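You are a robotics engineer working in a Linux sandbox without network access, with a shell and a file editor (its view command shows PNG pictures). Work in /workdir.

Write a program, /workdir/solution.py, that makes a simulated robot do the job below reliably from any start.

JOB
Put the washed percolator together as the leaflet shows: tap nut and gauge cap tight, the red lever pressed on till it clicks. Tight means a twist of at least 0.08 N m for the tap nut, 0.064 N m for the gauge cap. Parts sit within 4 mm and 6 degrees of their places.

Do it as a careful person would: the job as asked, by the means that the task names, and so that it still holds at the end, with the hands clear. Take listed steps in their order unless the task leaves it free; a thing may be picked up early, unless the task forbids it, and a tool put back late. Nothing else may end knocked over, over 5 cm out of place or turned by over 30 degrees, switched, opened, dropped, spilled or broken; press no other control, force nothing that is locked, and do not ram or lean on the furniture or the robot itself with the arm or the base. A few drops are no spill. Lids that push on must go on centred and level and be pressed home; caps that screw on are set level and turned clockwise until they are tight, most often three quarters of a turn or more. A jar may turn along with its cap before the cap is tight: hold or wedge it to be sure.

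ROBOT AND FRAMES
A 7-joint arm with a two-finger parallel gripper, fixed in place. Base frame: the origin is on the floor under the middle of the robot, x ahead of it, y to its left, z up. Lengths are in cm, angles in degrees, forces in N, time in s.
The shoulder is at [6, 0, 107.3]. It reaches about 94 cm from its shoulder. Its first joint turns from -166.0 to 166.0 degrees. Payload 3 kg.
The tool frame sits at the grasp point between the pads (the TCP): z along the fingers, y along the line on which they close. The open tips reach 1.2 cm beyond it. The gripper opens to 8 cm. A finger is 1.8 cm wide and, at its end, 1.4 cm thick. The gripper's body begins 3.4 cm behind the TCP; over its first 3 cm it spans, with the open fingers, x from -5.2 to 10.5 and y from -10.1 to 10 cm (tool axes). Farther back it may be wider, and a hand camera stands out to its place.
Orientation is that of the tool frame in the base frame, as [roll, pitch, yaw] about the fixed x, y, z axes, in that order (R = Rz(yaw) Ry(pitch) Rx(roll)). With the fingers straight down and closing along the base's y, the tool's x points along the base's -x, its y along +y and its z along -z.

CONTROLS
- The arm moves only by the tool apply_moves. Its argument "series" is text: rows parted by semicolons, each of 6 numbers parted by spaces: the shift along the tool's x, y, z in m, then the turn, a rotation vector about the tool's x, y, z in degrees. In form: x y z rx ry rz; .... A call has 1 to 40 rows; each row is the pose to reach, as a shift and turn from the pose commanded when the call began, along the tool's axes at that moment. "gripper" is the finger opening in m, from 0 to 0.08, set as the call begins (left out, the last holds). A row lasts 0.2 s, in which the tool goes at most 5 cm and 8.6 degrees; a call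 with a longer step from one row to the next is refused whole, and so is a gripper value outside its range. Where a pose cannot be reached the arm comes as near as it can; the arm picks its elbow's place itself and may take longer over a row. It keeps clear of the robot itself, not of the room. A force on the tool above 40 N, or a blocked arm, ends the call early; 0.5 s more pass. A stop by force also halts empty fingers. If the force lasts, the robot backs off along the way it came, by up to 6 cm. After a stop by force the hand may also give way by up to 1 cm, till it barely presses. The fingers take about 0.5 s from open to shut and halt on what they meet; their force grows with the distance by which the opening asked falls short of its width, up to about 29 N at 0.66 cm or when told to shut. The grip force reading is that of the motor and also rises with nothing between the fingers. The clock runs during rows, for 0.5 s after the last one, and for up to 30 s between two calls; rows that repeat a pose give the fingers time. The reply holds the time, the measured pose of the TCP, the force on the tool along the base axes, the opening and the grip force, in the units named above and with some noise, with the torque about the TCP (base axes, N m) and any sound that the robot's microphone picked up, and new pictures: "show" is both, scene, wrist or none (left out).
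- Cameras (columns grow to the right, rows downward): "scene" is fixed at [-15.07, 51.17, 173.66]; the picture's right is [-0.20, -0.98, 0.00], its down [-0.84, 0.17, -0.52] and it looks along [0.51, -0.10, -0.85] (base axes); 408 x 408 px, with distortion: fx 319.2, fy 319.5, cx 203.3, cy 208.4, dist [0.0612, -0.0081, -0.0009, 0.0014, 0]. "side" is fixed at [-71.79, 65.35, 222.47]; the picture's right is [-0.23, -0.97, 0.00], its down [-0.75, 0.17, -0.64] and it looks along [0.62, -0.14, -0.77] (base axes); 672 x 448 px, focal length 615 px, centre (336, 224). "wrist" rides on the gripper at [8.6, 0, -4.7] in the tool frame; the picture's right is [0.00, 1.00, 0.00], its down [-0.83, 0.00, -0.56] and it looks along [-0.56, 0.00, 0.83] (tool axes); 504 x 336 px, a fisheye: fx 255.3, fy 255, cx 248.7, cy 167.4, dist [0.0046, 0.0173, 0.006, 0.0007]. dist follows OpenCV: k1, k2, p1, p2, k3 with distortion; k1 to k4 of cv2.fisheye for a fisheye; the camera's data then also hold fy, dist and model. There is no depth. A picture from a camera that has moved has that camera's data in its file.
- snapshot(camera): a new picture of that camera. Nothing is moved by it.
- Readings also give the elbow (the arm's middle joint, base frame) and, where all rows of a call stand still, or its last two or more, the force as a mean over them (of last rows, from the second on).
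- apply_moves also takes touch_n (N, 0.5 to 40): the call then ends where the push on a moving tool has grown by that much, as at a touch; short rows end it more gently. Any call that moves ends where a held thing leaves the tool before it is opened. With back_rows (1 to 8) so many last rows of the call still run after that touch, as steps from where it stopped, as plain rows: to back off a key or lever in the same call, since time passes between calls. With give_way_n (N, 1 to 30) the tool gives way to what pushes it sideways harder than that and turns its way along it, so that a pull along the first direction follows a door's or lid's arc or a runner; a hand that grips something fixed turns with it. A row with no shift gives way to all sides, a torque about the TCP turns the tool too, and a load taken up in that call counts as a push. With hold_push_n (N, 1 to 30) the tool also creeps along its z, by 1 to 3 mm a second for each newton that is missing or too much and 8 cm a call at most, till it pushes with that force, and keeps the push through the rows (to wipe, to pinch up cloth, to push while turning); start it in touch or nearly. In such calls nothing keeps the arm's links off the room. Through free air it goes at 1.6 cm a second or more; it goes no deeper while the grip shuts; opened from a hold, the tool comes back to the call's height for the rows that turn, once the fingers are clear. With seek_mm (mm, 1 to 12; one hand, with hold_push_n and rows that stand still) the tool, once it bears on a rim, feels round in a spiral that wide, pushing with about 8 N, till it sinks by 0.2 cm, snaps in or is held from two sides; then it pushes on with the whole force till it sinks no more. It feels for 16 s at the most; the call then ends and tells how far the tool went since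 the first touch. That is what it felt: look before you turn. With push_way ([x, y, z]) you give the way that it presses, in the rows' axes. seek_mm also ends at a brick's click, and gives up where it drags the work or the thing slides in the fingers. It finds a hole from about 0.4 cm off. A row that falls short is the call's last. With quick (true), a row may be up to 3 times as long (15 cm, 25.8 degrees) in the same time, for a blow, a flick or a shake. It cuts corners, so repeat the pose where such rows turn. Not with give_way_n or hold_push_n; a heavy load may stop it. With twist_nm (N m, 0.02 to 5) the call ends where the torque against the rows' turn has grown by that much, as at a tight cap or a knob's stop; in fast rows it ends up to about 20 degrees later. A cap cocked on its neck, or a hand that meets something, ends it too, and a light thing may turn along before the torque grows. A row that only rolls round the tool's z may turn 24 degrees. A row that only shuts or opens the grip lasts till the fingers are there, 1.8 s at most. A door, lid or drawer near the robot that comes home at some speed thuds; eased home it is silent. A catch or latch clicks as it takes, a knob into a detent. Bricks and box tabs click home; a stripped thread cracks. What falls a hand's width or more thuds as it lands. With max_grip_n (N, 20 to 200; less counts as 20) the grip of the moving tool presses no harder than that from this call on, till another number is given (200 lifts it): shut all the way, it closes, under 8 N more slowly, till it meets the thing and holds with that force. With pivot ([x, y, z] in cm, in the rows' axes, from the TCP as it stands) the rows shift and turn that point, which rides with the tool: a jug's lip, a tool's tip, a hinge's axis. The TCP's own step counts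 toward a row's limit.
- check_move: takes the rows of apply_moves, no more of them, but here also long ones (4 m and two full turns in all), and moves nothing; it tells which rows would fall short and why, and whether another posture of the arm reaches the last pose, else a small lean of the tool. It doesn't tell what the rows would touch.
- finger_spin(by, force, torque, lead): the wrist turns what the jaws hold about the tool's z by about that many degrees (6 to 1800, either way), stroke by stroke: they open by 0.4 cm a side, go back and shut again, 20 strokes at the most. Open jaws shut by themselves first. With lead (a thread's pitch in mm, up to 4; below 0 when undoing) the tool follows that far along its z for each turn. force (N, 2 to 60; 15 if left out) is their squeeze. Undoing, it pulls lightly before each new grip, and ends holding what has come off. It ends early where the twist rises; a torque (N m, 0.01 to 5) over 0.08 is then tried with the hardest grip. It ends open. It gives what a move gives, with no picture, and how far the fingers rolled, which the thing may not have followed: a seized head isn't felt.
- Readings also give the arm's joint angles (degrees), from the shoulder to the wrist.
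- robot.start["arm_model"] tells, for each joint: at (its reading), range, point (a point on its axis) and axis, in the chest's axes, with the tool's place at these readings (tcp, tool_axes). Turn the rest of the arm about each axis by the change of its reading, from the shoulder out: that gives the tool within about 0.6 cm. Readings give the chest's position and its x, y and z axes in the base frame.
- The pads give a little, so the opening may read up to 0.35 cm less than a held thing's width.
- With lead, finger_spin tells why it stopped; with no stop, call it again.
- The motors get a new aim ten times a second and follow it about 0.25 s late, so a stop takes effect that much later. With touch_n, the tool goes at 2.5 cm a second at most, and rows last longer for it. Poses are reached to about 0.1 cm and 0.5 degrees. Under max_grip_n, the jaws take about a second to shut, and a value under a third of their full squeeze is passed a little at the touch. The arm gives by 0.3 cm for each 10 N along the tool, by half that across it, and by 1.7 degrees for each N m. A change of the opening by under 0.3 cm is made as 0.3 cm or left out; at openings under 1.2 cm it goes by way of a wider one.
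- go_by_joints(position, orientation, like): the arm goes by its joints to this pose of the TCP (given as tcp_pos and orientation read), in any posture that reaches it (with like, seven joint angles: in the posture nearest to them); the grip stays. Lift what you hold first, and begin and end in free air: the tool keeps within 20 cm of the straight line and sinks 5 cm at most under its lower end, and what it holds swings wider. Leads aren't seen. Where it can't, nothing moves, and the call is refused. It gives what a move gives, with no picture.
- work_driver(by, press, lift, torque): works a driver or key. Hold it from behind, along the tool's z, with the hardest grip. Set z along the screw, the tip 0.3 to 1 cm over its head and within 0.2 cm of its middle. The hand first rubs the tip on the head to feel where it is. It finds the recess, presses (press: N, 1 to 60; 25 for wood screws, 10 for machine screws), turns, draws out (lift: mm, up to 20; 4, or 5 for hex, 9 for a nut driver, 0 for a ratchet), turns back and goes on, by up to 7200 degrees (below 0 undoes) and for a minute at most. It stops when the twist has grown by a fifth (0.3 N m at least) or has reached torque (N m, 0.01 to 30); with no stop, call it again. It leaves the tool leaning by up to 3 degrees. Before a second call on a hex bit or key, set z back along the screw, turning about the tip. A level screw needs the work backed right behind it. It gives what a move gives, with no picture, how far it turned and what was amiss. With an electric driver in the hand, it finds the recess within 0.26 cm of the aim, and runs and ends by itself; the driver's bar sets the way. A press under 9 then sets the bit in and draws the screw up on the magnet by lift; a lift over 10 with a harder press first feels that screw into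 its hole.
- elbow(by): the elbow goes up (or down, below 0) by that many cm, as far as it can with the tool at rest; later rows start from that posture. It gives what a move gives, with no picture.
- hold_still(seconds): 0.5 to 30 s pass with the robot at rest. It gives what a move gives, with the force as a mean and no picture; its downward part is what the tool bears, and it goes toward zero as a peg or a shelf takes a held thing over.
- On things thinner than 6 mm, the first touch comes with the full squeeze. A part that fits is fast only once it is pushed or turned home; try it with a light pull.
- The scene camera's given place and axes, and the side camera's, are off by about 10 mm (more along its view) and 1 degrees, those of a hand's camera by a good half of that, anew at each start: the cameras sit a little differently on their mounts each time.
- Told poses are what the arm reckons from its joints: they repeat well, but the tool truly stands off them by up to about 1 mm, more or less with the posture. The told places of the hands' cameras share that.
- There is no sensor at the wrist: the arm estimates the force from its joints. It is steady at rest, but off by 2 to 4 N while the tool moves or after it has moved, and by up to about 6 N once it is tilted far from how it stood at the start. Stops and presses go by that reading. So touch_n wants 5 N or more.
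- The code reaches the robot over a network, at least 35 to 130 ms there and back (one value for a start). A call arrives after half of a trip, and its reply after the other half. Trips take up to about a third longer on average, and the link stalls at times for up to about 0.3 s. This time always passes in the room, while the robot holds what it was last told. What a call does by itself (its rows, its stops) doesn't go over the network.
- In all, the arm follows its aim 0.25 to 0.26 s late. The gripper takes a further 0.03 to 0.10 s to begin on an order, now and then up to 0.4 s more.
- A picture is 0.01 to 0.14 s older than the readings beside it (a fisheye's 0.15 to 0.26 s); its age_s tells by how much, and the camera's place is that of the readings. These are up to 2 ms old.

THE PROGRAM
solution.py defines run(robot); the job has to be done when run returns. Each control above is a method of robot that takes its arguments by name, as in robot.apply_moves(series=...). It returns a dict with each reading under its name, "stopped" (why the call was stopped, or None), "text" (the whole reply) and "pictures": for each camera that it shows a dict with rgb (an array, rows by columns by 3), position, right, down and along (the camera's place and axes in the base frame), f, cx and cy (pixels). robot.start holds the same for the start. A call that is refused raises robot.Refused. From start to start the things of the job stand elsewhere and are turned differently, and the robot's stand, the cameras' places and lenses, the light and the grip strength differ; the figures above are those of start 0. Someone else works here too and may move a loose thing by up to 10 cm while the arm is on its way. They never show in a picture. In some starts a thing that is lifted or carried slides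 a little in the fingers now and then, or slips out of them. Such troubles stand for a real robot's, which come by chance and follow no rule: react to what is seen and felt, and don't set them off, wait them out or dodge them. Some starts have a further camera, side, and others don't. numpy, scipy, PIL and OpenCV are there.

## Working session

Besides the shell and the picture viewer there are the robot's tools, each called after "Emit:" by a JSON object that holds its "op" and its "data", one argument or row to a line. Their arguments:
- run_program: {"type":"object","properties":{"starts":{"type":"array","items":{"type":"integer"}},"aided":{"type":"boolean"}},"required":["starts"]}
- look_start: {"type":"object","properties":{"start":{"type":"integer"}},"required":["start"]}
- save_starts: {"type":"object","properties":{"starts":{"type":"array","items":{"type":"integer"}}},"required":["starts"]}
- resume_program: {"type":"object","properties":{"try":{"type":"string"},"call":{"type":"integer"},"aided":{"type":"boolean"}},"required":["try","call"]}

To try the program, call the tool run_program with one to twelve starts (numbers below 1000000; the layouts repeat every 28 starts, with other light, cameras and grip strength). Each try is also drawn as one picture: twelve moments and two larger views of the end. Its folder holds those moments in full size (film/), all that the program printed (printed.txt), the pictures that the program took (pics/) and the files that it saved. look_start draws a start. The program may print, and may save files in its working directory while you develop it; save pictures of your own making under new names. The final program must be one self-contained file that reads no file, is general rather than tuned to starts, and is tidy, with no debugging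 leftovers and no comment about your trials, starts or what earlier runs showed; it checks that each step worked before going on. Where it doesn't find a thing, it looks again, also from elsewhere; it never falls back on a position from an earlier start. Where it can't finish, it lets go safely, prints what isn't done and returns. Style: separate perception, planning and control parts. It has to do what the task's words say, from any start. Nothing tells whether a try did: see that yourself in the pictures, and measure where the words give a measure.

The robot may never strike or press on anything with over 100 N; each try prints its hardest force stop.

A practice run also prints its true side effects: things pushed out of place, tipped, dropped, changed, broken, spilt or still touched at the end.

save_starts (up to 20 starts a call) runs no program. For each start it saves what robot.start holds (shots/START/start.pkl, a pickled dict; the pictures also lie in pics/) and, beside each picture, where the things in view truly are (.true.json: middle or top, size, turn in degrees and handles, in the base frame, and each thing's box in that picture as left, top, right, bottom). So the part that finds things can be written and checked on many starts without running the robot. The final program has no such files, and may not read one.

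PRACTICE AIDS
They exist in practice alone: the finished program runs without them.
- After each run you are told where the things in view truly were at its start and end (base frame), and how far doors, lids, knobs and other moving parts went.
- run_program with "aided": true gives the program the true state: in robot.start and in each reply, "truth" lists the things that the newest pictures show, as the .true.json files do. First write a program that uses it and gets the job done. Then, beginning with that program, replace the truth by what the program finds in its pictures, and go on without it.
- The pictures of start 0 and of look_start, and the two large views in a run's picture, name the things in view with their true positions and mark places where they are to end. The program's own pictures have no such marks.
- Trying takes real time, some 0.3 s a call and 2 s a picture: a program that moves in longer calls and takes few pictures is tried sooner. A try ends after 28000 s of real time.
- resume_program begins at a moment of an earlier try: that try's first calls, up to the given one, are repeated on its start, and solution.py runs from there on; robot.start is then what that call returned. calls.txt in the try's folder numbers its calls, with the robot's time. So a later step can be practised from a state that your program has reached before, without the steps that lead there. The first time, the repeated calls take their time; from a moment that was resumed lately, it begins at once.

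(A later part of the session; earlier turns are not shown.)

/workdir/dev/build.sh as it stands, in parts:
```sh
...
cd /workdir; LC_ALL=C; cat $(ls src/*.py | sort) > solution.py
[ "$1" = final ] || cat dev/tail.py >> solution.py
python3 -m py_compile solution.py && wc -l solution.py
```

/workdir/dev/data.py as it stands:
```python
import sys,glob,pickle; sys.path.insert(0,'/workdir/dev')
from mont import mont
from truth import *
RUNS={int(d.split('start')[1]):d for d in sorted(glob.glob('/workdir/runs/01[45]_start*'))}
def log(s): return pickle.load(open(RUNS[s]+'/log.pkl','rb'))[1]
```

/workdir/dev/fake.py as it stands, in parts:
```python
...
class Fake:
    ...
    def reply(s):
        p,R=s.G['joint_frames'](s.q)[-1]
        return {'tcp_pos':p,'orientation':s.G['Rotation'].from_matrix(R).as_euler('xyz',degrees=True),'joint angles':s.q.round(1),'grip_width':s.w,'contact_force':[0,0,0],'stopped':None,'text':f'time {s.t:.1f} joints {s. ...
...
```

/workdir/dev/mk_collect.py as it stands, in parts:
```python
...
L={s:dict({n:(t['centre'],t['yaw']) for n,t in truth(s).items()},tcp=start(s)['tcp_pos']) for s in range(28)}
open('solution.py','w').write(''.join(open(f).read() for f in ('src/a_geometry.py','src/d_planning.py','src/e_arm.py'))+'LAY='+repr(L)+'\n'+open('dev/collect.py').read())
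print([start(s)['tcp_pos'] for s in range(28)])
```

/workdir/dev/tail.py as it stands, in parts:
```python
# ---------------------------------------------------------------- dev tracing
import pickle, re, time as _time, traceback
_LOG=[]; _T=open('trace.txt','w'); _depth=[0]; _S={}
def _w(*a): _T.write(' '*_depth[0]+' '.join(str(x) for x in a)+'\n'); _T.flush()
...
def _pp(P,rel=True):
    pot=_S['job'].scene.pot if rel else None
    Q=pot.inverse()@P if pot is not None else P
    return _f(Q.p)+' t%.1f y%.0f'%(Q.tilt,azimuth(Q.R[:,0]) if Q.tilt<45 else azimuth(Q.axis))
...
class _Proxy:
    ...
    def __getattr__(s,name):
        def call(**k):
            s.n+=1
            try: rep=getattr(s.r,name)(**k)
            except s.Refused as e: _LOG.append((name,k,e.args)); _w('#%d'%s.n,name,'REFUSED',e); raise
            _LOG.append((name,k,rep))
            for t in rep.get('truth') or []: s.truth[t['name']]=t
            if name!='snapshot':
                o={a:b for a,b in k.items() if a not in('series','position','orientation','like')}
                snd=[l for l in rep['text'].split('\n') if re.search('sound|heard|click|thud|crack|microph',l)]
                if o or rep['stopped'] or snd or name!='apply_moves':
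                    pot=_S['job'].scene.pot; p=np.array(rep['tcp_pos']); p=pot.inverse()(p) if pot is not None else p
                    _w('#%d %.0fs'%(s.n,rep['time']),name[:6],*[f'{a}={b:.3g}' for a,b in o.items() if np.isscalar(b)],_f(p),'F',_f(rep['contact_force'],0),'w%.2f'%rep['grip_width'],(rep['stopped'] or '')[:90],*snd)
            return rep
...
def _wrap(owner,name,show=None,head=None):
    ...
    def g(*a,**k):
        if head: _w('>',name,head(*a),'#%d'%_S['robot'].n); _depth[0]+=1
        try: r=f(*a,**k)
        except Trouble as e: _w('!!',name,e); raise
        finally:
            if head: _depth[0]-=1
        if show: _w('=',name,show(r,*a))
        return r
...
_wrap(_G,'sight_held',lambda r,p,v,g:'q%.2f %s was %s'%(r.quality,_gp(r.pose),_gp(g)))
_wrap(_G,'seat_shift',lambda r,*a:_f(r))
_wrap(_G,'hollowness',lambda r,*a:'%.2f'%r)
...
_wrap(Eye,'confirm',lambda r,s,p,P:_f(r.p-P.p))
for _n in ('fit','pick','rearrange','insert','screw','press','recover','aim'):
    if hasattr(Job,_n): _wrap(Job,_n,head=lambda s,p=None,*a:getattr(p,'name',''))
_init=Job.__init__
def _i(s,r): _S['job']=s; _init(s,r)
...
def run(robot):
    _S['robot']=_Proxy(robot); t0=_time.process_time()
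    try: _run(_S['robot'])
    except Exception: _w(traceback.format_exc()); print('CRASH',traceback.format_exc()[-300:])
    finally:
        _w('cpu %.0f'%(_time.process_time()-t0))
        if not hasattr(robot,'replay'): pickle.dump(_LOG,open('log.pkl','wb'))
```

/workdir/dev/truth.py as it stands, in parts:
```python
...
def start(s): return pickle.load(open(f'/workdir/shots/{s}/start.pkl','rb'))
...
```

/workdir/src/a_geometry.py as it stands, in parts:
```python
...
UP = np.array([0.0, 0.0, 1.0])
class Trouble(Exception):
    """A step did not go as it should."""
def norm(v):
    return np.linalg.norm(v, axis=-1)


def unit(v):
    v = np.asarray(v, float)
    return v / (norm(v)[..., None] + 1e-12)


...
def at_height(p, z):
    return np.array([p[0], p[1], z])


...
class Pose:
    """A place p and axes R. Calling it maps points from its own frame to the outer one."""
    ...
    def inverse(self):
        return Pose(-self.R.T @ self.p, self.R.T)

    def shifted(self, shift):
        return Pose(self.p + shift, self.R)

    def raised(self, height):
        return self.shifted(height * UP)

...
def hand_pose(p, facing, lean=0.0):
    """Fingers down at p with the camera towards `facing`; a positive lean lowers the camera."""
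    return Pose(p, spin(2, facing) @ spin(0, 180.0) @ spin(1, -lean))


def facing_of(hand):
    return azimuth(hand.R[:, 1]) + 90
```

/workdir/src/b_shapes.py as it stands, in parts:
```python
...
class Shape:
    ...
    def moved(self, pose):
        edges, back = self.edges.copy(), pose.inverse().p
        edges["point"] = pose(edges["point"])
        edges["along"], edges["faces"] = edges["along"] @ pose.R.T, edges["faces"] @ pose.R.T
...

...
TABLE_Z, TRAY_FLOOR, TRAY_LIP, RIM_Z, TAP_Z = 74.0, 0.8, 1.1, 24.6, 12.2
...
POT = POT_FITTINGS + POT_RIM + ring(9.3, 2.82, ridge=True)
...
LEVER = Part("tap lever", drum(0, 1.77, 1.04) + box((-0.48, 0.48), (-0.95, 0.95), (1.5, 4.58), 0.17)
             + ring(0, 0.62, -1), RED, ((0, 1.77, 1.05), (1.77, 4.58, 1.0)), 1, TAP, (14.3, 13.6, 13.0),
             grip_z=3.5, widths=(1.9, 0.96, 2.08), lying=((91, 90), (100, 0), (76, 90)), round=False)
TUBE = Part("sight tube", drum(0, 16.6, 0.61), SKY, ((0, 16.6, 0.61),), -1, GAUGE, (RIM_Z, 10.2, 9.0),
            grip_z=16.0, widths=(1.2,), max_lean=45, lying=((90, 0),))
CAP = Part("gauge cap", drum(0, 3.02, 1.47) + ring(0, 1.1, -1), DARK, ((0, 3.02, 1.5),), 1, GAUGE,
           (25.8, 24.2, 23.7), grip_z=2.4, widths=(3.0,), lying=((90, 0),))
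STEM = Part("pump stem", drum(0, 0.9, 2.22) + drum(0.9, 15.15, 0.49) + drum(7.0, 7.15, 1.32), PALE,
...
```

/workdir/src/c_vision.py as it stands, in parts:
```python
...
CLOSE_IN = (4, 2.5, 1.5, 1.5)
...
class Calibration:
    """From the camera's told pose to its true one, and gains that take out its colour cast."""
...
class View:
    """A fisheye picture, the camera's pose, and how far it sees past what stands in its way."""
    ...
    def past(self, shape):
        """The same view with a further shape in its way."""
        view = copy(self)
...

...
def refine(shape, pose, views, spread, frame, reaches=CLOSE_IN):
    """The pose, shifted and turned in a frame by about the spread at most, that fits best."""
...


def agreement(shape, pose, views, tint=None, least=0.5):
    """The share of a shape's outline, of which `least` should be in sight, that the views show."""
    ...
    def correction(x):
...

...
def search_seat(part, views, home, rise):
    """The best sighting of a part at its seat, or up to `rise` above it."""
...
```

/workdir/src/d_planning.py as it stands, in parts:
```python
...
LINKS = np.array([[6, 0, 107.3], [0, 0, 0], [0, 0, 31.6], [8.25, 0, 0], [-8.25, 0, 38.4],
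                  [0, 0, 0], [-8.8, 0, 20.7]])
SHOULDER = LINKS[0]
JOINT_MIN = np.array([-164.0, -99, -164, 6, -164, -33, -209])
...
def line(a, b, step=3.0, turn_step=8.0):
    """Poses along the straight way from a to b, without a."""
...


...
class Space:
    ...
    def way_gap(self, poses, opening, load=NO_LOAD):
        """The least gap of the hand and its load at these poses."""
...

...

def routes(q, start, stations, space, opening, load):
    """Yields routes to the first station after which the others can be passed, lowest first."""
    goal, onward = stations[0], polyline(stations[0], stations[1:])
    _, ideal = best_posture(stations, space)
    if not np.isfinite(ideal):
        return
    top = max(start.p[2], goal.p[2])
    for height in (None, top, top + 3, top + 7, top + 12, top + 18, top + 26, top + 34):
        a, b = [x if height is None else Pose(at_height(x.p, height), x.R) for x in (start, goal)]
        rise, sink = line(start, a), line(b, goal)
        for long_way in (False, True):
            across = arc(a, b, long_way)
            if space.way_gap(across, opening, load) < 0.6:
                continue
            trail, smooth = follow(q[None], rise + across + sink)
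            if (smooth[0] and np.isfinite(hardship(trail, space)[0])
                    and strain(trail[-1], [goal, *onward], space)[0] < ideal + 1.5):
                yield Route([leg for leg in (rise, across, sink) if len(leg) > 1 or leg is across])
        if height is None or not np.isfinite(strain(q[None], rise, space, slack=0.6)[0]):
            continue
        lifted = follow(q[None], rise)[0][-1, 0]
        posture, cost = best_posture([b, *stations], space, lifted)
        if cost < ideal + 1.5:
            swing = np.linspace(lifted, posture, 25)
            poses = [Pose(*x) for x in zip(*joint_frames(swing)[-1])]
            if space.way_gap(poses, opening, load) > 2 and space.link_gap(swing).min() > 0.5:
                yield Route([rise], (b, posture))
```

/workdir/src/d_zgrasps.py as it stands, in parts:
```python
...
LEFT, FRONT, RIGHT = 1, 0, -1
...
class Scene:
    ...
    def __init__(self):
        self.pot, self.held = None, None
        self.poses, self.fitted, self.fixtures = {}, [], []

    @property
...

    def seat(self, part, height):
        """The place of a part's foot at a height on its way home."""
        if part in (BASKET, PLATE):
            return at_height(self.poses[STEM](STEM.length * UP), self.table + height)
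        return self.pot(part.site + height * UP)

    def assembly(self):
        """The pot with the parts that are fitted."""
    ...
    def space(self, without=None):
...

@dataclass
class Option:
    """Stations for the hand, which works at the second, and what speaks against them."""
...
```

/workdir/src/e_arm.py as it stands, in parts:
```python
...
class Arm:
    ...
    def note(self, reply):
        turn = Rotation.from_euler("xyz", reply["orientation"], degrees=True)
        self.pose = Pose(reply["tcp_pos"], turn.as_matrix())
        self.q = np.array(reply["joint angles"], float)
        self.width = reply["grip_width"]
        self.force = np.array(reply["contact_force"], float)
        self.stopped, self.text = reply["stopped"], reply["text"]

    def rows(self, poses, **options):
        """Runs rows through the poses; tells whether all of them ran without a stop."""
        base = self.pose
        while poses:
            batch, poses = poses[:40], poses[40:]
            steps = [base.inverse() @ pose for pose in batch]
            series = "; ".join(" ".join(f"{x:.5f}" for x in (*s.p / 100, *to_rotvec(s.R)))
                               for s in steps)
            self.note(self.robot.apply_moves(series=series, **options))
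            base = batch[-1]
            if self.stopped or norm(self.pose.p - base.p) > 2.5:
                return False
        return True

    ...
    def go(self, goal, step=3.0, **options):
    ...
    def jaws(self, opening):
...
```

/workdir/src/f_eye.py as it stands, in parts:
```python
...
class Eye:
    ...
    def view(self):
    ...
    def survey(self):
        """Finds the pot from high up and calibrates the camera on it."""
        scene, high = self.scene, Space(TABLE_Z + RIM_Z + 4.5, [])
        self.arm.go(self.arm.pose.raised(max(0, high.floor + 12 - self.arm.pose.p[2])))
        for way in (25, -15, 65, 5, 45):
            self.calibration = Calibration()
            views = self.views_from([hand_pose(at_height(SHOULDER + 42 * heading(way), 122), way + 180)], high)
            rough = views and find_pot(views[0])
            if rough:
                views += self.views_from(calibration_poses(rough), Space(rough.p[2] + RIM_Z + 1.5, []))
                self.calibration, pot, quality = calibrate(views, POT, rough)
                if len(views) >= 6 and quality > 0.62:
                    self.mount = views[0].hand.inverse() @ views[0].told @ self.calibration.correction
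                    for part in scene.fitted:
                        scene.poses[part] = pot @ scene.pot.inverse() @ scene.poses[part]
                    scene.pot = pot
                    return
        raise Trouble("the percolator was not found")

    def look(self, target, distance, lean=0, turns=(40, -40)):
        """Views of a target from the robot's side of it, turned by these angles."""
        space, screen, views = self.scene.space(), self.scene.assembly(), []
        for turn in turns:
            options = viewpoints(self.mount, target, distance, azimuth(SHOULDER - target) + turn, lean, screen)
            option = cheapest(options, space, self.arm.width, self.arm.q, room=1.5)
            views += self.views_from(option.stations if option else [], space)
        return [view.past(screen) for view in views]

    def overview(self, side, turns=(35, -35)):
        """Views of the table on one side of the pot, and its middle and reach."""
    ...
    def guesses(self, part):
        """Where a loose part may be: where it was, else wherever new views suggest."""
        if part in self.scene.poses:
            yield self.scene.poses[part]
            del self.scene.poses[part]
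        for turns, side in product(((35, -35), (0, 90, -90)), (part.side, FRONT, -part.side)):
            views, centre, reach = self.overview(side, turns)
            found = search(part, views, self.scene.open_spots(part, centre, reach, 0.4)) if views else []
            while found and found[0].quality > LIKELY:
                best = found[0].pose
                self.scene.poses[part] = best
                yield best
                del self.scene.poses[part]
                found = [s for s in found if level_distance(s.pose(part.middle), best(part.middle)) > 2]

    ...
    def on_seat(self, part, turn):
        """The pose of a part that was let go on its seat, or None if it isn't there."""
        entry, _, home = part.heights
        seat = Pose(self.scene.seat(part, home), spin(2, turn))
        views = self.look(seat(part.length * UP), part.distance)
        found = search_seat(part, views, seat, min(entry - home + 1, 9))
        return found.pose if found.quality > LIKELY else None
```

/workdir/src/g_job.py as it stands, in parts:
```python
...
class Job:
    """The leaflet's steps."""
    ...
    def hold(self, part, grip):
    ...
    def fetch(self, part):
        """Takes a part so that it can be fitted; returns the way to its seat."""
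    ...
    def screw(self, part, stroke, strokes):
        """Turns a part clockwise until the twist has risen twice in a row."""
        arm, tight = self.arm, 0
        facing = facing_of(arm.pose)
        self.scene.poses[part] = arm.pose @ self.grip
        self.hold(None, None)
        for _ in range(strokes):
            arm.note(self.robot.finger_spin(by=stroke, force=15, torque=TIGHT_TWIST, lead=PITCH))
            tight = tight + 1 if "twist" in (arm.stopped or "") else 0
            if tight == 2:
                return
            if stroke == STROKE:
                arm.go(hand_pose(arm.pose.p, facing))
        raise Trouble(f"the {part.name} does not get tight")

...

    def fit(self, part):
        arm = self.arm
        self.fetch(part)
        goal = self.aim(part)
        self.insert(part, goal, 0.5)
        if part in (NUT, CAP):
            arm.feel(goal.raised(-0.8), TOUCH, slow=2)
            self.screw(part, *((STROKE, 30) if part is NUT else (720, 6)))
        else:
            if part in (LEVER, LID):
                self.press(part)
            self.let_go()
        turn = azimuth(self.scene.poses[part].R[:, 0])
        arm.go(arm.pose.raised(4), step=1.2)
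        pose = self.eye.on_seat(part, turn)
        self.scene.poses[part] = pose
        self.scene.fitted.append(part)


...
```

```bash
cd /workdir && tail -n +11 runs/017_start1/trace.txt | cut -c1-190; ls runs/017_start1 runs/017_start1/pics | head -20
```

```text
> fit tap plunger #25
 = search tap plunger 2v q0.88 [22.61 -36.31 0.81] t0.1 y135 truth [22.6 -36.3] z0.8 t0
 = plan_transfer 0.3 [22.61 -36.30 5.01] t180.0 y-77 1.1 [17.47 0.00 14.10] t180.0 y-77
 > pick tap plunger #29
  #30 80s apply_ gripper=0.038 [22.81 -36.88 11.64] F [-1 2 0] w3.85 
  = confirm [0.01 0.02 -0.00]
  #36 89s apply_ touch_n=8 [22.58 -36.27 5.12] F [-0 -0 0] w3.85 
  #37 90s apply_ gripper=0 [22.58 -36.26 5.12] F [-0 -0 0] w0.91 
  = sight_held q0.73 [0.02 0.01 4.29] lean 0.3 side -0.0 was [0.03 0.00 4.30] lean 0.1 side 0.0
 > aim tap plunger #39
  = sight_held q0.78 [0.00 -0.00 4.27] lean 0.4 side 0.0 was [0.02 0.01 4.29] lean 0.3 side -0.0
  = seat_shift [0.01 0.05 0.00]
 > insert tap plunger #41
  #46 105s apply_ touch_n=8 [17.39 -0.01 14.16] F [-1 -0 1] w0.91 
 #47 106s apply_ gripper=0.0251 [17.40 0.00 14.16] F [-1 -0 1] w2.51 
 = search_seat tap plunger 2v q0.87 [17.47 -0.02 9.40] t0.1 y150 truth [17.5 0.0] z9.4 t0
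> fit tap nut #52
 = search tap nut 2v q0.86 [19.18 -33.28 0.86] t0.2 y135 truth [19.1 -33.2] z0.8 t0
 = plan_transfer 0.3 [19.18 -33.27 2.46] t180.0 y-77 2.4 [17.47 0.00 13.40] t180.0 y-77
 > pick tap nut #56
  #57 124s apply_ gripper=0.0595 [19.16 -33.79 9.98] F [-2 0 -1] w5.91 
  = confirm [0.04 0.00 -0.00]
  #63 132s apply_ touch_n=8 [19.21 -33.23 2.46] F [-0 1 1] w5.91 
  #64 134s apply_ gripper=0 [19.21 -33.23 2.46] F [-0 1 2] w4.12 
  = sight_held q0.84 [-0.02 0.04 1.60] lean -0.1 side 0.0 was [-0.02 0.00 1.60] lean 0.1 side 0.0
 > aim tap nut #66
  = sight_held q0.73 [-0.03 0.02 1.63] lean 0.4 side 0.0 was [-0.02 0.04 1.60] lean -0.1 side 0.0
  = seat_shift [-0.03 0.02 0.00]
 > insert tap nut #68
  #73 150s apply_ touch_n=8 [17.49 -0.01 13.45] F [-0 0 1] w4.12 stopped in row 14: the force on the tool changed by as much as was asked; the commanded po
 #74 152s apply_ touch_n=8 [17.49 -0.01 13.45] F [0 1 2] w4.12 stopped in row 4: the force on the tool changed by as much as was asked; the commanded pos
 > screw tap nut #74
  #75 157s finger by=44 force=15 torque=0.12 lead=3 [17.49 0.01 13.42] F [-0 1 1] w6.35 
  #77 166s finger by=44 force=15 torque=0.12 lead=3 [17.49 -0.01 13.38] F [-1 2 0] w6.33 
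  #79 174s finger by=44 force=15 torque=0.12 lead=3 [17.51 -0.03 13.35] F [-1 1 1] w6.34 
  #81 183s finger by=44 force=15 torque=0.12 lead=3 [17.51 -0.02 13.32] F [-0 0 2] w6.34 
  #83 191s finger by=44 force=15 torque=0.12 lead=3 [17.52 -0.03 13.28] F [0 1 2] w6.33 
  #85 200s finger by=44 force=15 torque=0.12 lead=3 [17.54 -0.04 13.25] F [-1 1 1] w6.35 
  #87 209s finger by=44 force=15 torque=0.12 lead=3 [17.51 -0.04 13.22] F [-0 -0 -1] w6.20 
  #89 217s finger by=44 force=15 torque=0.12 lead=3 [17.56 -0.04 13.18] F [0 0 0] w6.35 
  #91 226s finger by=44 force=15 torque=0.12 lead=3 [17.57 -0.04 13.15] F [-1 2 -0] w6.18 
  #93 235s finger by=44 force=15 torque=0.12 lead=3 [17.54 -0.03 13.10] F [-1 2 -0] w6.35 
  #95 243s finger by=44 force=15 torque=0.12 lead=3 [17.52 -0.02 13.07] F [-1 1 0] w6.18 
  #97 252s finger by=44 force=15 torque=0.12 lead=3 [17.52 -0.02 13.02] F [0 1 1] w6.34 
  #99 260s finger by=44 force=15 torque=0.12 lead=3 [17.53 -0.01 12.98] F [-0 1 0] w6.19 
  #101 269s finger by=44 force=15 torque=0.12 lead=3 [17.54 0.00 12.94] F [-0 1 -1] w6.33 
  #103 277s finger by=44 force=15 torque=0.12 lead=3 [17.54 0.00 12.91] F [0 1 0] w6.31 
  #105 286s finger by=44 force=15 torque=0.12 lead=3 [17.53 0.00 12.88] F [0 1 0] w6.33 
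  #107 300s finger by=44 force=15 torque=0.12 lead=3 [17.53 -0.01 12.86] F [-1 2 0] w6.31 the twist at the wrist rose to the torque asked for
  #109 313s finger by=44 force=15 torque=0.12 lead=3 [17.53 -0.01 12.86] F [0 1 1] w6.31 the twist at the wrist rose to the torque asked for
 = search_seat tap nut 2v q0.70 [17.54 0.00 11.25] t0.9 y-158 truth [17.5 0.0] z11.2 t0
> fit tap lever #114
 = search tap lever 2v q0.85 [18.50 -26.44 0.93] t0.2 y-175 truth [18.5 -26.4] z0.8 t0
 = plan_transfer 0.1 [18.50 -26.44 4.43] t180.0 y-77 0.3 [17.47 0.00 17.10] t180.0 y-77
 > pick tap lever #118
  #119 330s apply_ gripper=0.0388 [18.54 -27.05 11.48] F [1 2 0] w3.90 
  = confirm [-0.02 -0.05 0.00]
  #125 338s apply_ touch_n=8 [18.54 -26.44 4.40] F [0 0 0] w3.90 
  #126 339s apply_ gripper=0 [18.54 -26.44 4.39] F [0 0 0] w1.96 
  = sight_held q0.84 [-0.32 0.03 3.69] lean 3.2 side -0.1 was [-0.00 0.00 3.47] lean 0.1 side 0.0
 > aim tap lever #128
  = sight_held q0.88 [-0.29 0.01 3.74] lean 2.9 side -0.1 was [-0.32 0.03 3.69] lean 3.2 side -0.1
  = seat_shift [0.00 -0.03 0.00]
 > insert tap lever #130
  #135 350s apply_ touch_n=8 [17.54 -0.03 17.85] F [1 1 -0] w1.96 stopped in row 8: the force on the tool changed by as much as was asked; the commanded pos
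  #140 356s apply_ touch_n=8 [17.49 0.08 17.34] F [-1 1 1] w1.96 
 > press tap lever #140
  #141 359s apply_ touch_n=30 [17.49 0.02 16.41] F [-6 -2 23] w1.96  heard: snap
 #142 362s apply_ gripper=0.0356 [17.31 0.04 16.71] F [-1 1 -2] w3.56 
 = search_seat tap lever 2v q0.84 [17.59 0.01 13.21] t0.6 y-180 truth [17.7 0.0] z13.1 t0
> fit sight tube #147
 = search sight tube 2v q0.77 [16.84 21.41 0.79] t0.2 y135 truth [16.9 21.4] z0.8 t0
 = plan_transfer 0.3 [16.86 21.37 16.79] t179.8 y122 0.5 [9.55 9.55 26.20] t180.0 y-77
 > pick sight tube #151
  #152 379s apply_ gripper=0.03 [17.73 17.56 22.76] F [-1 1 -0] w2.96 
  = confirm [-0.04 -0.00 -0.00]
  #158 387s apply_ touch_n=8 [16.89 21.36 16.72] F [0 1 -0] w2.96 
  #159 388s apply_ gripper=0 [16.89 21.36 16.73] F [0 1 -0] w1.12 
  = sight_held q0.83 [0.01 -0.02 15.96] lean -0.0 side 0.1 was [0.07 -0.00 15.94] lean -0.2 side 0.0
 > aim sight tube #161
  = sight_held q0.83 [0.00 -0.04 15.91] lean 0.0 side 0.2 was [0.01 -0.02 15.96] lean -0.0 side 0.1
  = seat_shift [0.01 -0.06 0.00]
 > insert sight tube #163
  #168 407s apply_ touch_n=8 [9.64 9.62 26.32] F [-0 3 -0] w1.12 
  #169 408s apply_ touch_n=8 [9.61 9.63 26.15] F [0 2 -1] w1.12 
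 #170 409s apply_ gripper=0.0272 [9.61 9.63 26.16] F [1 1 -1] w2.72 
 = search_seat sight tube 2v q0.74 [9.61 9.71 9.50] t0.2 y165 truth [9.6 9.6] z9.6 t0
> fit gauge cap #175
 = search gauge cap 2v q0.80 [16.63 -20.06 0.80] t0.1 y135 truth [16.7 -20.0] z0.8 t0
 = plan_transfer 0.3 [16.63 -20.05 3.20] t180.0 y-77 0.2 [9.55 9.55 26.60] t180.0 y-77
 > pick gauge cap #179
  #180 431s apply_ gripper=0.048 [16.17 -20.44 9.57] F [-1 2 0] w4.82 
  = confirm [0.05 0.01 -0.00]
  #186 440s apply_ touch_n=8 [16.61 -20.02 3.23] F [-1 2 0] w4.82 
  #187 441s apply_ gripper=0 [16.63 -20.06 3.24] F [-1 1 0] w2.94 
  = sight_held q0.77 [-0.07 0.03 2.34] lean 2.2 side -0.1 was [-0.00 0.00 2.43] lean 0.0 side 0.0
 > aim gauge cap #189
  = sight_held q0.83 [-0.07 0.04 2.37] lean 2.3 side -0.1 was [-0.07 0.03 2.34] lean 2.2 side -0.1
  = seat_shift [0.02 -0.03 0.00]
 > insert gauge cap #191
  #196 456s apply_ touch_n=8 [9.59 9.59 26.67] F [0 2 3] w2.94 
 #197 457s apply_ touch_n=8 [9.59 9.59 26.67] F [-0 2 2] w2.94 stopped in row 4: the force on the tool changed by as much as was asked; the commanded pos
 > screw gauge cap #197
  #198 513s finger by=720 force=15 torque=0.12 lead=3 [9.64 9.58 26.18] F [-1 1 0] w4.56 the twist at the wrist rose to the torque asked for
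  #199 526s finger by=720 force=15 torque=0.12 lead=3 [9.59 9.60 26.16] F [-1 2 0] w4.59 the twist at the wrist rose to the torque asked for
 = search_seat gauge cap 2v q0.70 [9.60 9.53 23.62] t0.5 y90 truth [9.7 9.6] z23.6 t0
> fit pump stem #204
 = search pump stem 2v q0.64 [-20.02 28.85 -0.04] t0.1 y135 truth [-20.0 28.7] z0.0 t0
 = plan_transfer 4.1 [-20.02 28.87 14.36] t158.0 y165 1.2 [-0.00 0.00 22.50] t158.0 y165
 > pick pump stem #208
  #209 548s apply_ gripper=0.028 [-17.47 22.43 19.22] F [-1 1 -1] w2.79 
  = confirm [-0.05 -0.04 0.00]
  #215 562s apply_ touch_n=8 [-19.99 28.85 14.35] F [0 -0 -0] w2.79 
  #216 562s apply_ gripper=0 [-19.99 28.85 14.34] F [0 -0 -0] w0.95 
  = sight_held q0.74 [-5.47 0.07 13.31] lean 22.2 side -0.2 was [-5.42 0.00 13.33] lean 22.0 side 0.0
 > aim pump stem #218
  !! aim no free way to the place
 !! fit no free way to the place
cpu 44
runs/017_start1:
calls.txt
film
film.png
pics
printed.txt
solution.py
trace.txt

runs/017_start1/pics:
000_scene.json
000_scene.png
000_side.json
000_side.png
000_wrist.json
000_wrist.png
004_wrist.json
004_wrist.png
006_wrist.json
006_wrist.png
```

```bash
cd /workdir && grep -v finger runs/017_start14/trace.txt | tail -n +11 | cut -c1-190; cat runs/017_start14/printed.txt | head
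```

```text
= search sight tube 2v q0.52 [12.65 25.04 -0.11] t0.5 y179 truth [12.5 24.8] z0.8 t0
= search sight tube 2v q0.58 [12.49 24.43 0.20] t0.7 y179 truth [12.5 24.8] z0.8 t0
= search sight tube 2v q0.76 [12.51 24.75 0.83] t0.1 y179 truth [12.5 24.8] z0.8 t0
> fit tap plunger #35
 = search tap plunger 2v q0.83 [19.92 -43.30 0.84] t1.1 y179 truth [19.8 -43.2] z0.8 t1
 = plan_transfer 0.2 [19.90 -43.22 5.04] t180.0 y-130 1.2 [17.47 0.00 14.10] t180.0 y-130
 > pick tap plunger #39
  #40 107s apply_ gripper=0.038 [19.68 -42.76 11.55] F [0 1 0] w3.84 
  = confirm [0.07 0.03 0.00]
  #44 114s apply_ touch_n=8 [19.83 -43.22 5.04] F [-1 0 0] w3.84 
  #45 116s apply_ gripper=0 [19.83 -43.22 5.05] F [-1 0 -0] w0.92 
  = sight_held q0.74 [0.02 0.03 4.20] lean 0.0 side -0.1 was [0.03 0.00 4.20] lean -0.1 side 0.0
 > aim tap plunger #47
  = sight_held q0.77 [0.02 0.04 4.32] lean 0.1 side -0.1 was [0.02 0.03 4.20] lean 0.0 side -0.1
  = seat_shift [0.07 0.06 0.00]
 > insert tap plunger #49
  #54 133s apply_ touch_n=8 [17.43 0.00 14.30] F [-0 1 0] w0.92 
 #55 134s apply_ gripper=0.0252 [17.43 0.00 14.30] F [-0 1 0] w2.52 
 = search_seat tap plunger 2v q0.87 [17.46 -0.04 9.40] t0.2 y-120 truth [17.4 -0.0] z9.4 t0
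> fit tap nut #60
 = search tap nut 2v q0.84 [15.29 -33.42 0.84] t0.1 y179 truth [15.2 -33.4] z0.8 t0
 = plan_transfer 0.5 [15.30 -33.42 2.44] t180.0 y-130 2.1 [17.47 0.00 13.40] t180.0 y-130
 > pick tap nut #64
  #65 153s apply_ gripper=0.0595 [14.99 -33.00 9.77] F [1 1 -0] w5.92 
  = confirm [-0.00 0.04 0.00]
  #71 162s apply_ touch_n=8 [15.21 -33.42 2.43] F [-1 1 -0] w5.92 
  #72 163s apply_ gripper=0 [15.29 -33.46 2.44] F [-1 1 -0] w4.13 
  = sight_held q0.61 [0.02 0.08 1.55] lean -0.2 side -0.0 was [0.04 0.00 1.59] lean -0.2 side 0.0
 > aim tap nut #74
  = sight_held q0.78 [0.02 0.06 1.57] lean -0.2 side -0.1 was [0.02 0.08 1.55] lean -0.2 side -0.0
  = seat_shift [0.05 0.05 0.00]
 > insert tap nut #76
  #81 180s apply_ touch_n=8 [17.41 0.00 13.42] F [-0 3 2] w4.12 stopped in row 14: the force on the tool changed by as much as was asked; the commanded po
 #82 181s apply_ touch_n=8 [17.41 0.00 13.42] F [-0 3 2] w4.12 stopped in row 4: the force on the tool changed by as much as was asked; the commanded pos
 > screw tap nut #82
 = search_seat tap nut 2v q0.65 [17.49 0.20 11.21] t0.4 y-158 truth [17.5 0.3] z11.2 t0
> fit tap lever #122
 = search tap lever 2v q0.83 [16.44 -28.18 0.88] t0.3 y-175 truth [16.4 -28.2] z0.8 t0
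 = plan_transfer 0.1 [16.44 -28.19 4.38] t180.0 y-130 0.4 [17.47 0.00 17.10] t180.0 y-130
 > pick tap lever #126
  #127 362s apply_ gripper=0.0388 [16.25 -27.89 11.05] F [2 1 1] w3.88 
  = confirm [0.01 0.02 0.00]
  #133 370s apply_ touch_n=8 [16.43 -28.21 4.47] F [-1 2 1] w3.88 
  #134 371s apply_ gripper=0 [16.44 -28.21 4.46] F [-0 2 1] w1.96 
  #135 373s apply_ [16.46 -28.19 9.44] F [0 -0 0] w0.00 stopped in row 7: the held thing left the tool; the commanded pose is now the measured one
  !! pick a move ended early (stopped in row 7: the held thing left the tool; the commanded pose is now the measured one)
 !! fit a move ended early (stopped in row 7: the held thing left the tool; the commanded pose is now the measured one)
cpu 39
a move ended early (stopped in row 7: the held thing left the tool; the commanded pose is now the measured one)
```

View /workdir/runs/017_start1/film.png

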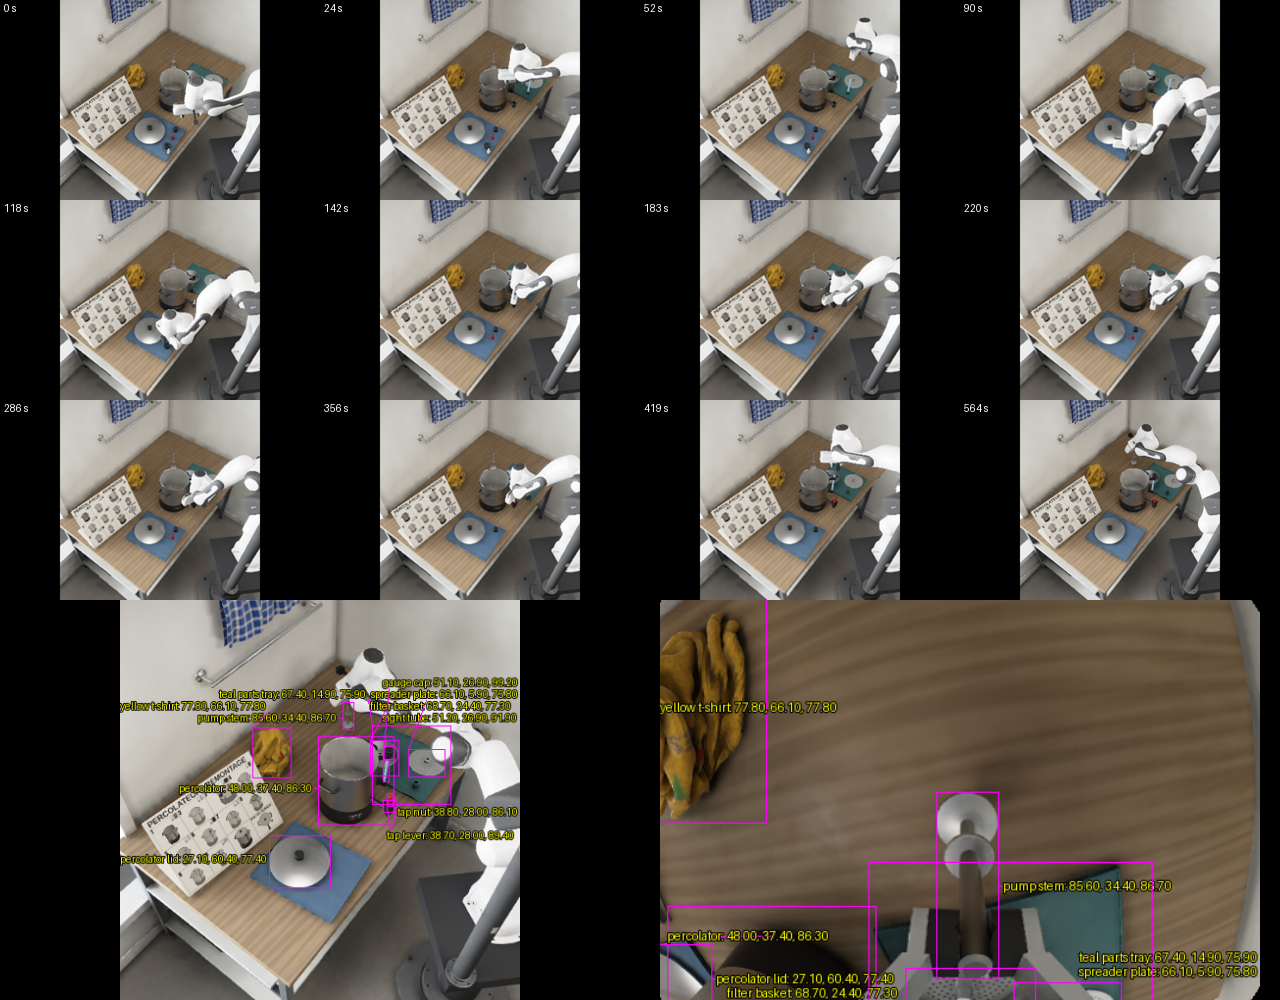

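```bash
cd /workdir && cat runs/017_start1/pics/006_wrist.json; echo; sed -n 128,146p runs/017_start1/calls.txt | cut -c1-260; ls runs/017_start1/pics | wc -l
```

```text
{"position": [39.82, 42.19, 117.09], "right": [0.721, 0.693, -0.0029], "down": [0.5742, -0.5951, 0.5623], "along": [0.3878, -0.407, -0.827], "f": 255.3, "cx": 248.7, "cy": 167.4, "fy": 255.0, "dist": [0.0046, 0.0173, 0.006, 0.0007], "model": "fisheye", "age_s": 0.166}
128 340.9 s snapshot
129 343.8 s apply_moves
130 343.9 s snapshot
131 345.3 s apply_moves
132 346.2 s apply_moves
133 347.2 s apply_moves
134 348.1 s apply_moves
135 350.3 s apply_moves
136 351.2 s apply_moves
137 352.2 s apply_moves
138 353.1 s apply_moves
139 354.1 s apply_moves
140 356.2 s apply_moves
141 359.2 s apply_moves
142 361.6 s apply_moves
143 363.3 s apply_moves
144 365.3 s apply_moves
145 365.4 s snapshot
146 368.6 s apply_moves
108
```

```bash
cd /workdir && grep finger runs/017_start14/trace.txt | sed 's/finger by=44 force=15 torque=0.12 lead=3//' | cut -c1-110; cat dev/q1.py | head -40; cat dev/v0.py | head -40
```

```text
  #83 187s  [17.41 0.03 13.39] F [-1 1 2] w6.32 
  #85 196s  [17.41 0.04 13.37] F [-1 -0 1] w6.35 
  #87 204s  [17.39 0.05 13.34] F [0 2 2] w6.31 
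  #89 213s  [17.36 -0.03 13.31] F [0 -0 -0] w6.35 
  #91 221s  [17.39 0.08 13.30] F [-1 1 0] w6.18 
  #93 230s  [17.41 0.13 13.27] F [-1 2 0] w6.35 
  #95 238s  [17.39 0.15 13.19] F [-1 1 1] w6.17 
  #97 247s  [17.34 0.08 13.16] F [-1 0 1] w6.35 
  #99 256s  [17.36 0.16 13.12] F [1 1 -1] w6.17 
  #101 264s  [17.36 0.21 13.10] F [-0 -1 0] w6.35 
  #103 273s  [17.32 0.14 13.07] F [2 3 0] w6.19 
  #105 281s  [17.35 0.21 13.02] F [1 1 -1] w6.34 
  #107 290s  [17.38 0.25 12.97] F [-0 0 0] w6.19 
  #109 299s  [17.43 0.24 12.96] F [-0 1 -1] w6.33 
  #111 307s  [17.39 0.22 12.93] F [0 1 0] w6.31 
  #113 316s  [17.38 0.26 12.89] F [-0 2 1] w6.33 
  #115 331s  [17.38 0.22 12.91] F [0 0 1] w6.32 the twist at the wrist rose to the torque asked for
  #117 344s  [17.39 0.22 12.89] F [0 1 1] w6.28 the twist at the wrist rose to the torque asked for
exec(open('/workdir/dev/v0.py').read())
near=np.array([16,-20,0,130,0,60,15.])
for s in map(int,sys.argv[1:]):
    t0=time.time(); d=truth(s); sc=Scene(); sc.pot=true_pot(s); out=[]
    for p in PARTS:
        t=d[p.name]; sc.poses[p]=Pose(at_height(t['centre'],t['foot_top_z'][0] if t['tilt']<20 else 74.8),spin(2,t['yaw']))
    for p in PARTS:
        S=sc.space(p); P=sc.poses[p]
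        r=plan_transfer(p,P,standing_holds(p,P,p.max_lean,True),lambda g:seatings(sc,p,g),S,near); tag=''
        if not r:
            spots=[sc.pot([14,-31+k,.8]) for k in (0,5,-5)]; tag='*'
            r=plan_transfer(p,P,standing_holds(p,P,45,False),lambda g:standings(p,g,spots),S,near)
        if r:
            lean=(r[0].hand.inverse()@P).R[2,0]; lean=np.degrees(np.arcsin(r[0].hand.R[2,0]))
            drop=(r[1].hand@r[0].hand.inverse()@P).p[2]-74-p.heights[1]
            out.append('%s%s %.0f/%.0f%s%s'%(tag,p.name.split()[1][:3],r[0].penalty,r[1].penalty,' L%d'%round(-lean) if abs(lean)>1 else '',' d%.1f'%drop if drop>.1 else ''))
        else: out.append(p.name+' NONE')
        sc.poses[p]=Pose(sc.seat(p,p.heights[2]),sc.pot.R); sc.fitted.append(p)
    print(s,' | '.join(out),'%.0fs'%(time.time()-t0),flush=True)
import os; os.environ['OMP_NUM_THREADS']=os.environ['OPENBLAS_NUM_THREADS']='1'
import sys,time,pickle,glob; sys.path.insert(0,'/workdir/dev')
for f in sorted(glob.glob('/workdir/src/*.py')): exec(compile(open(f).read(),f,'exec'))
from data import *
np.set_printoptions(precision=2,suppress=True,linewidth=200)
def views(s,tags=None,cal=Calibration()):
    o=[]
    for tag,pic,tr,p,R,w in log(s):
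        if tags and tag not in tags: continue
        v=View(pic,Pose(p,R),w,cal); v.tag=tag; v.truth={t['name']:t for t in tr}; v.raw=pic['rgb']; o.append(v)
    return o
def true_pot(s):
    P=truth(s)['percolator']; t=P['yaw']-90
    return Pose(at_height(np.array(P['centre'])-4.4*heading(t),74),spin(2,t))
def calibrated(s,tags=None):
    cp,cR,g,p,R=pickle.load(open('/workdir/dev/cal.pkl','rb'))[s]
    return views(s,tags,Calibration(Pose(cp,cR),g)),Pose(p,R)
def overlay(v,items,centre=None,half=None,size=300,gain=1.,mask=False):
    im=np.clip(v.rgb,0,255).astype(np.uint8)
    if mask: im[v.depth.repeat(3,0).repeat(3,1)[:336,:504]<50]//=2
    if centre is None: M=np.array([[size/336,0,0],[0,size/336,0.]]); dims=(int(size*1.5),size)
    else:
        q=v.camera.inverse()(centre); c=v.lens(q); k=size/(2*half*255/norm(q)); M=np.array([[k,0,size/2-k*c[0]],[0,k,size/2-k*c[1]]]); dims=(size,size)
    im=cv2.warpAffine(im,M,dims,flags=cv2.INTER_CUBIC); im=(255*(im/255.)**(1/gain)).astype(np.uint8)
    for shape,pose in items:
        rel=v.camera.inverse()@pose; e=shape.outline(rel.inverse().p); px,seen=v.sees(e['point'],rel)
        for u,ok in zip(px@M[:,:2].T+M[:,2],seen):
            if abs(u).max()<1e4: cv2.circle(im,(int(u[0]*8),int(u[1]*8)),5,(0,255,0) if ok else (255,0,255),-1,cv2.LINE_AA,3)
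    return im
def section(v,pose,rmax,z0,z1,px=60,gain=1.):
    s=unit(np.cross(pose.axis,v.camera.p-pose.p)); r=np.arange(-rmax,rmax,1/px); z=np.arange(z1,z0,-1/px)
    q=v.lens(v.camera.inverse()(pose.p+r[None,:,None]*s+z[:,None,None]*pose.axis)).astype(np.float32)
    im=cv2.remap(np.clip(v.rgb,0,255).astype(np.uint8),q,None,cv2.INTER_CUBIC); im=(255*(im/255.)**(1/gain)).astype(np.uint8)
    for k in range(int(np.ceil(z0)),int(z1)+1):
        y=int((z1-k)*px); cv2.putText(im,str(k),(0,y),0,.4,(255,255,0))
        for j in np.arange(-int(rmax),int(rmax)+.1,.5): cv2.circle(im,(int((j+rmax)*px),y),1,(0,255,0),-1)
    return im
```

```bash
cd /workdir && python3 - <<'E'
import re
def sub(f,a,b):
    s=open(f).read(); assert a in s,(f,a); open(f,'w').write(s.replace(a,b,1))
sub('src/d_planning.py','''def routes(q,''','''def above(pose, height):
    """A pose raised to a height, and drawn in where the arm would have to stretch for that."""
    wrist = pose.p - LINKS[6, 2] * pose.axis - SHOULDER
    way, rise = at_height(wrist, 0), height - pose.p[2]
    room = np.sqrt(max(max(norm(wrist), EASY_REACH) ** 2 - (wrist[2] + rise) ** 2, 0))
    return pose.raised(rise).shifted(unit(way) * min(0, room - norm(way)))


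def routes(q,''')
sub('src/d_planning.py','''SHOULDER = LINKS[0]''','''SHOULDER, EASY_REACH = LINKS[0], 70.0''')
sub('src/d_planning.py','''        a, b = [x if height is None else Pose(at_height(x.p, height), x.R) for x in (start, goal)]
        rise, sink = line(start, a), line(b, goal)
''','''        a, b = [x if height is None else above(x, height) for x in (start, goal)]
        rise, sink = line(start, a), line(b, goal)
        if space.way_gap(rise + sink, opening, load) < min(0.4, space.way_gap([start, goal], opening, load) - 0.1):
            continue
''')
sub('src/b_shapes.py','(RIM_Z, 10.2, 9.0)','(RIM_Z, 9.8, 9.55)')
sub('src/b_shapes.py','(14.3, 13.6, 13.0)','(14.3, 13.8, 13.1)')
sub('src/b_shapes.py','(25.8, 24.2, 23.7)','(26.15, 24.2, 23.65)')
sub('src/e_arm.py','''            base = batch[-1]
''','''            base = batch[-1]
            if "left the tool" in self.stopped:
                raise Trouble("a part slipped out of the fingers")
''')
sub('src/e_arm.py','reply["stopped"], reply["text"]','reply["stopped"] or "", reply["text"]')
sub('src/d_zgrasps.py','''        self.poses, self.fitted, self.fixtures = {}, [], []
''','''        self.poses, self.last_seen, self.fitted, self.fixtures = {}, {}, [], []
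''')
sub('src/d_zgrasps.py','''    def seat(self''','''    def move_pot(self, pot):
        for part in self.fitted:
            self.poses[part] = pot @ self.pot.inverse() @ self.poses[part]
        self.pot = pot

    def seat(self''')
sub('src/f_eye.py','''                    for part in scene.fitted:
                        scene.poses[part] = pot @ scene.pot.inverse() @ scene.poses[part]
                    scene.pot = pot
                    return
''','''                    return scene.move_pot(pot)
''')
sub('src/f_eye.py','''    def look(self, target, distance, lean=0, turns=(40, -40)):''','''    def look(self, target, distance, lean=0, turns=(40, -40), bare=False):''')
sub('src/f_eye.py','''        return [view.past(screen) for view in views]
''','''        return views if bare else [view.past(screen) for view in views]
''')
sub('src/f_eye.py','''        if part in self.scene.poses:
            yield self.scene.poses[part]
            del self.scene.poses[part]
        for turns, side in product(((35, -35), (0, 90, -90)), (part.side, FRONT, -part.side)):
            views, centre, reach = self.overview(side, turns)
''','''        scene = self.scene
        if part in scene.poses:
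            scene.last_seen[part] = scene.poses[part].p
            yield scene.poses[part]
            del scene.poses[part]
        for turns, side in product(((35, -35), (0, 90, -90)), (None, part.side, FRONT, -part.side)):
            if side is not None:
                views, centre, reach = self.overview(side, turns)
            elif part in scene.last_seen:
                centre, reach = at_height(scene.last_seen[part], scene.table + 1), 16
                views = self.look(centre, part.distance + 12, turns=turns)
            else:
                continue
''')
sub('src/f_eye.py','''        views = self.look(seat(part.length * UP), part.distance)
        found = search_seat(part, views, seat, min(entry - home + 1, 9))
''','''        views = self.look(seat(part.length * UP), part.distance, bare=True)
        if not views:
            raise Trouble(f"no view of the {part.name}'s seat")
        pot = follow_pot(self.scene.pot, [view.past(part.shape.moved(seat)) for view in views])
        if pot:
            self.scene.move_pot(pot)
        seat, screen = Pose(self.scene.seat(part, home), seat.R), self.scene.assembly()
        found = search_seat(part, [view.past(screen) for view in views], seat, min(entry - home + 1, 9))
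''')
sub('src/c_vision.py','''@dataclass
class Sighting''','''def follow_pot(pot, views):
    """The pot's pose after a small push; None where the views don't bear it out."""
    pot = refine(POT, pot, views, (0.2, 0.2, 0.01, 0.01, 0.01, 0.7), pot, (6, *CLOSE_IN))
    return pot if agreement(POT, pot, views, least=0.1) > 0.5 else None


@dataclass
class Sighting''')
sub('src/g_job.py','''        facing = facing_of(arm.pose)
''','''        start = arm.pose
''')
sub('src/g_job.py','''in (arm.stopped or "") else''','''in arm.stopped else''')
sub('src/g_job.py','''arm.go(hand_pose(arm.pose.p, facing))''','''arm.go(Pose(at_height(start.p, arm.pose.p[2]), start.R))''')
sub('src/g_job.py','''    def fit(self, part):
        arm = self.arm
        self.fetch(part)
''','''    def recover(self):
        arm, scene = self.arm, self.scene
        if scene.held and arm.width < min(scene.held.widths) / 2:
            scene.last_seen[scene.held] = arm.pose.p
            self.hold(None, None)
        if not scene.held:
            arm.jaws(arm.width + 1)
        arm.rows(line(arm.pose, arm.pose.raised(4), 1.2))

    def fit(self, part):
        for attempt in range(5):
            try:
                return self.attempt(part)
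            except Trouble as trouble:
                last = trouble
                self.recover()
        raise last

    def attempt(self, part):
        arm = self.arm
        if not self.scene.held:
            self.fetch(part)
''')
sub('src/g_job.py','''        pose = self.eye.on_seat(part, turn)
''','''        pose = self.eye.on_seat(part, turn) or self.scene.poses[part]
''')
sub('dev/tail.py',"_wrap(_G,'seat_shift'","_wrap(_G,'follow_pot',lambda r,*a:_pp(r) if r else 'none')\n_wrap(_G,'seat_shift'")
sub('dev/tail.py',"pickle.dump(_LOG,open('log.pkl','wb'))","json.dump(_LOG,open('log.json','w'),default=lambda o:None if getattr(o,'ndim',0)==3 else o.tolist() if hasattr(o,'tolist') else str(o))")
sub('dev/tail.py',"import pickle,","import json, pickle,")
sub('dev/tail.py',"        if head: _w('>'","        if head: _w('>'")
sub('dev/tail.py',"for _n in ('fit',","for _n in ('attempt',")
sub('dev/tail.py',"(rep['stopped'] or '')[:90]","('TOUCH' if 'changed by as much' in (rep['stopped'] or '') else (rep['stopped'] or '')[:70])")
E
cat > dev/rp.py <<'E'
# replay of a try's log: rp(folder, upto) runs the present code against the logged replies
exec(open('/workdir/dev/v0.py').read())
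import json
from PIL import Image
class Done(BaseException): pass
def load(folder):
    L=json.load(open(folder+'/log.json'))
    return L
def pic(folder,L,n):
    p=dict(L[n][2]['pictures']['wrist']); p['rgb']=np.array(Image.open('%s/pics/%03d_wrist.png'%(folder,n)).convert('RGB')); return p
class Replay:
    replay=True
    class Refused(Exception): pass
    def __init__(s,folder,upto=1e9): s.f=folder; s.L=load(folder); s.start=s.L[0][2]; s.n=0; s.upto=upto
    def __getattr__(s,name):
        def call(**k):
            s.n+=1
            if s.n>=len(s.L) or s.n>s.upto or s.L[s.n][0]!=name: print('replay ends at',s.n,name); raise Done()
            r=s.L[s.n][2]
            if not isinstance(r,dict): raise s.Refused(r)
            r=dict(r)
            if name=='snapshot': r['pictures']={'wrist':pic(s.f,s.L,s.n)}
            return r
        return call
def hand_at(L,n):
    while 'tcp_pos' not in L[n][2]: n-=1
    r=L[n][2]; return Pose(r['tcp_pos'],Rotation.from_euler('xyz',r['orientation'],degrees=True).as_matrix()),r['grip_width']
def vw(folder,L,n,cal): return View(pic(folder,L,n),*hand_at(L,n),cal)
def state(folder):
    S=json.load(open(folder+'/state.json')); P=lambda x:Pose(*x)
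    return Calibration(P(S['cal']),tuple(S['gains'])),P(S['pot'])
E
python3 - <<'E'
f='/workdir/dev/tail.py'; s=open(f).read()
s=s.replace("_init=Job.__init__","""def _keep(r,*a):
    json.dump({'cal':[r[0].correction.p.tolist(),r[0].correction.R.tolist()],'gains':[float(g) for g in r[0].gains],'pot':[r[1].p.tolist(),r[1].R.tolist()]},open('state.json','w')); return ''
_wrap(_G,'calibrate',_keep)
_init=Job.__init__""")
open(f,'w').write(s)
E
dev/build.sh
```

```text
1608 solution.py
```

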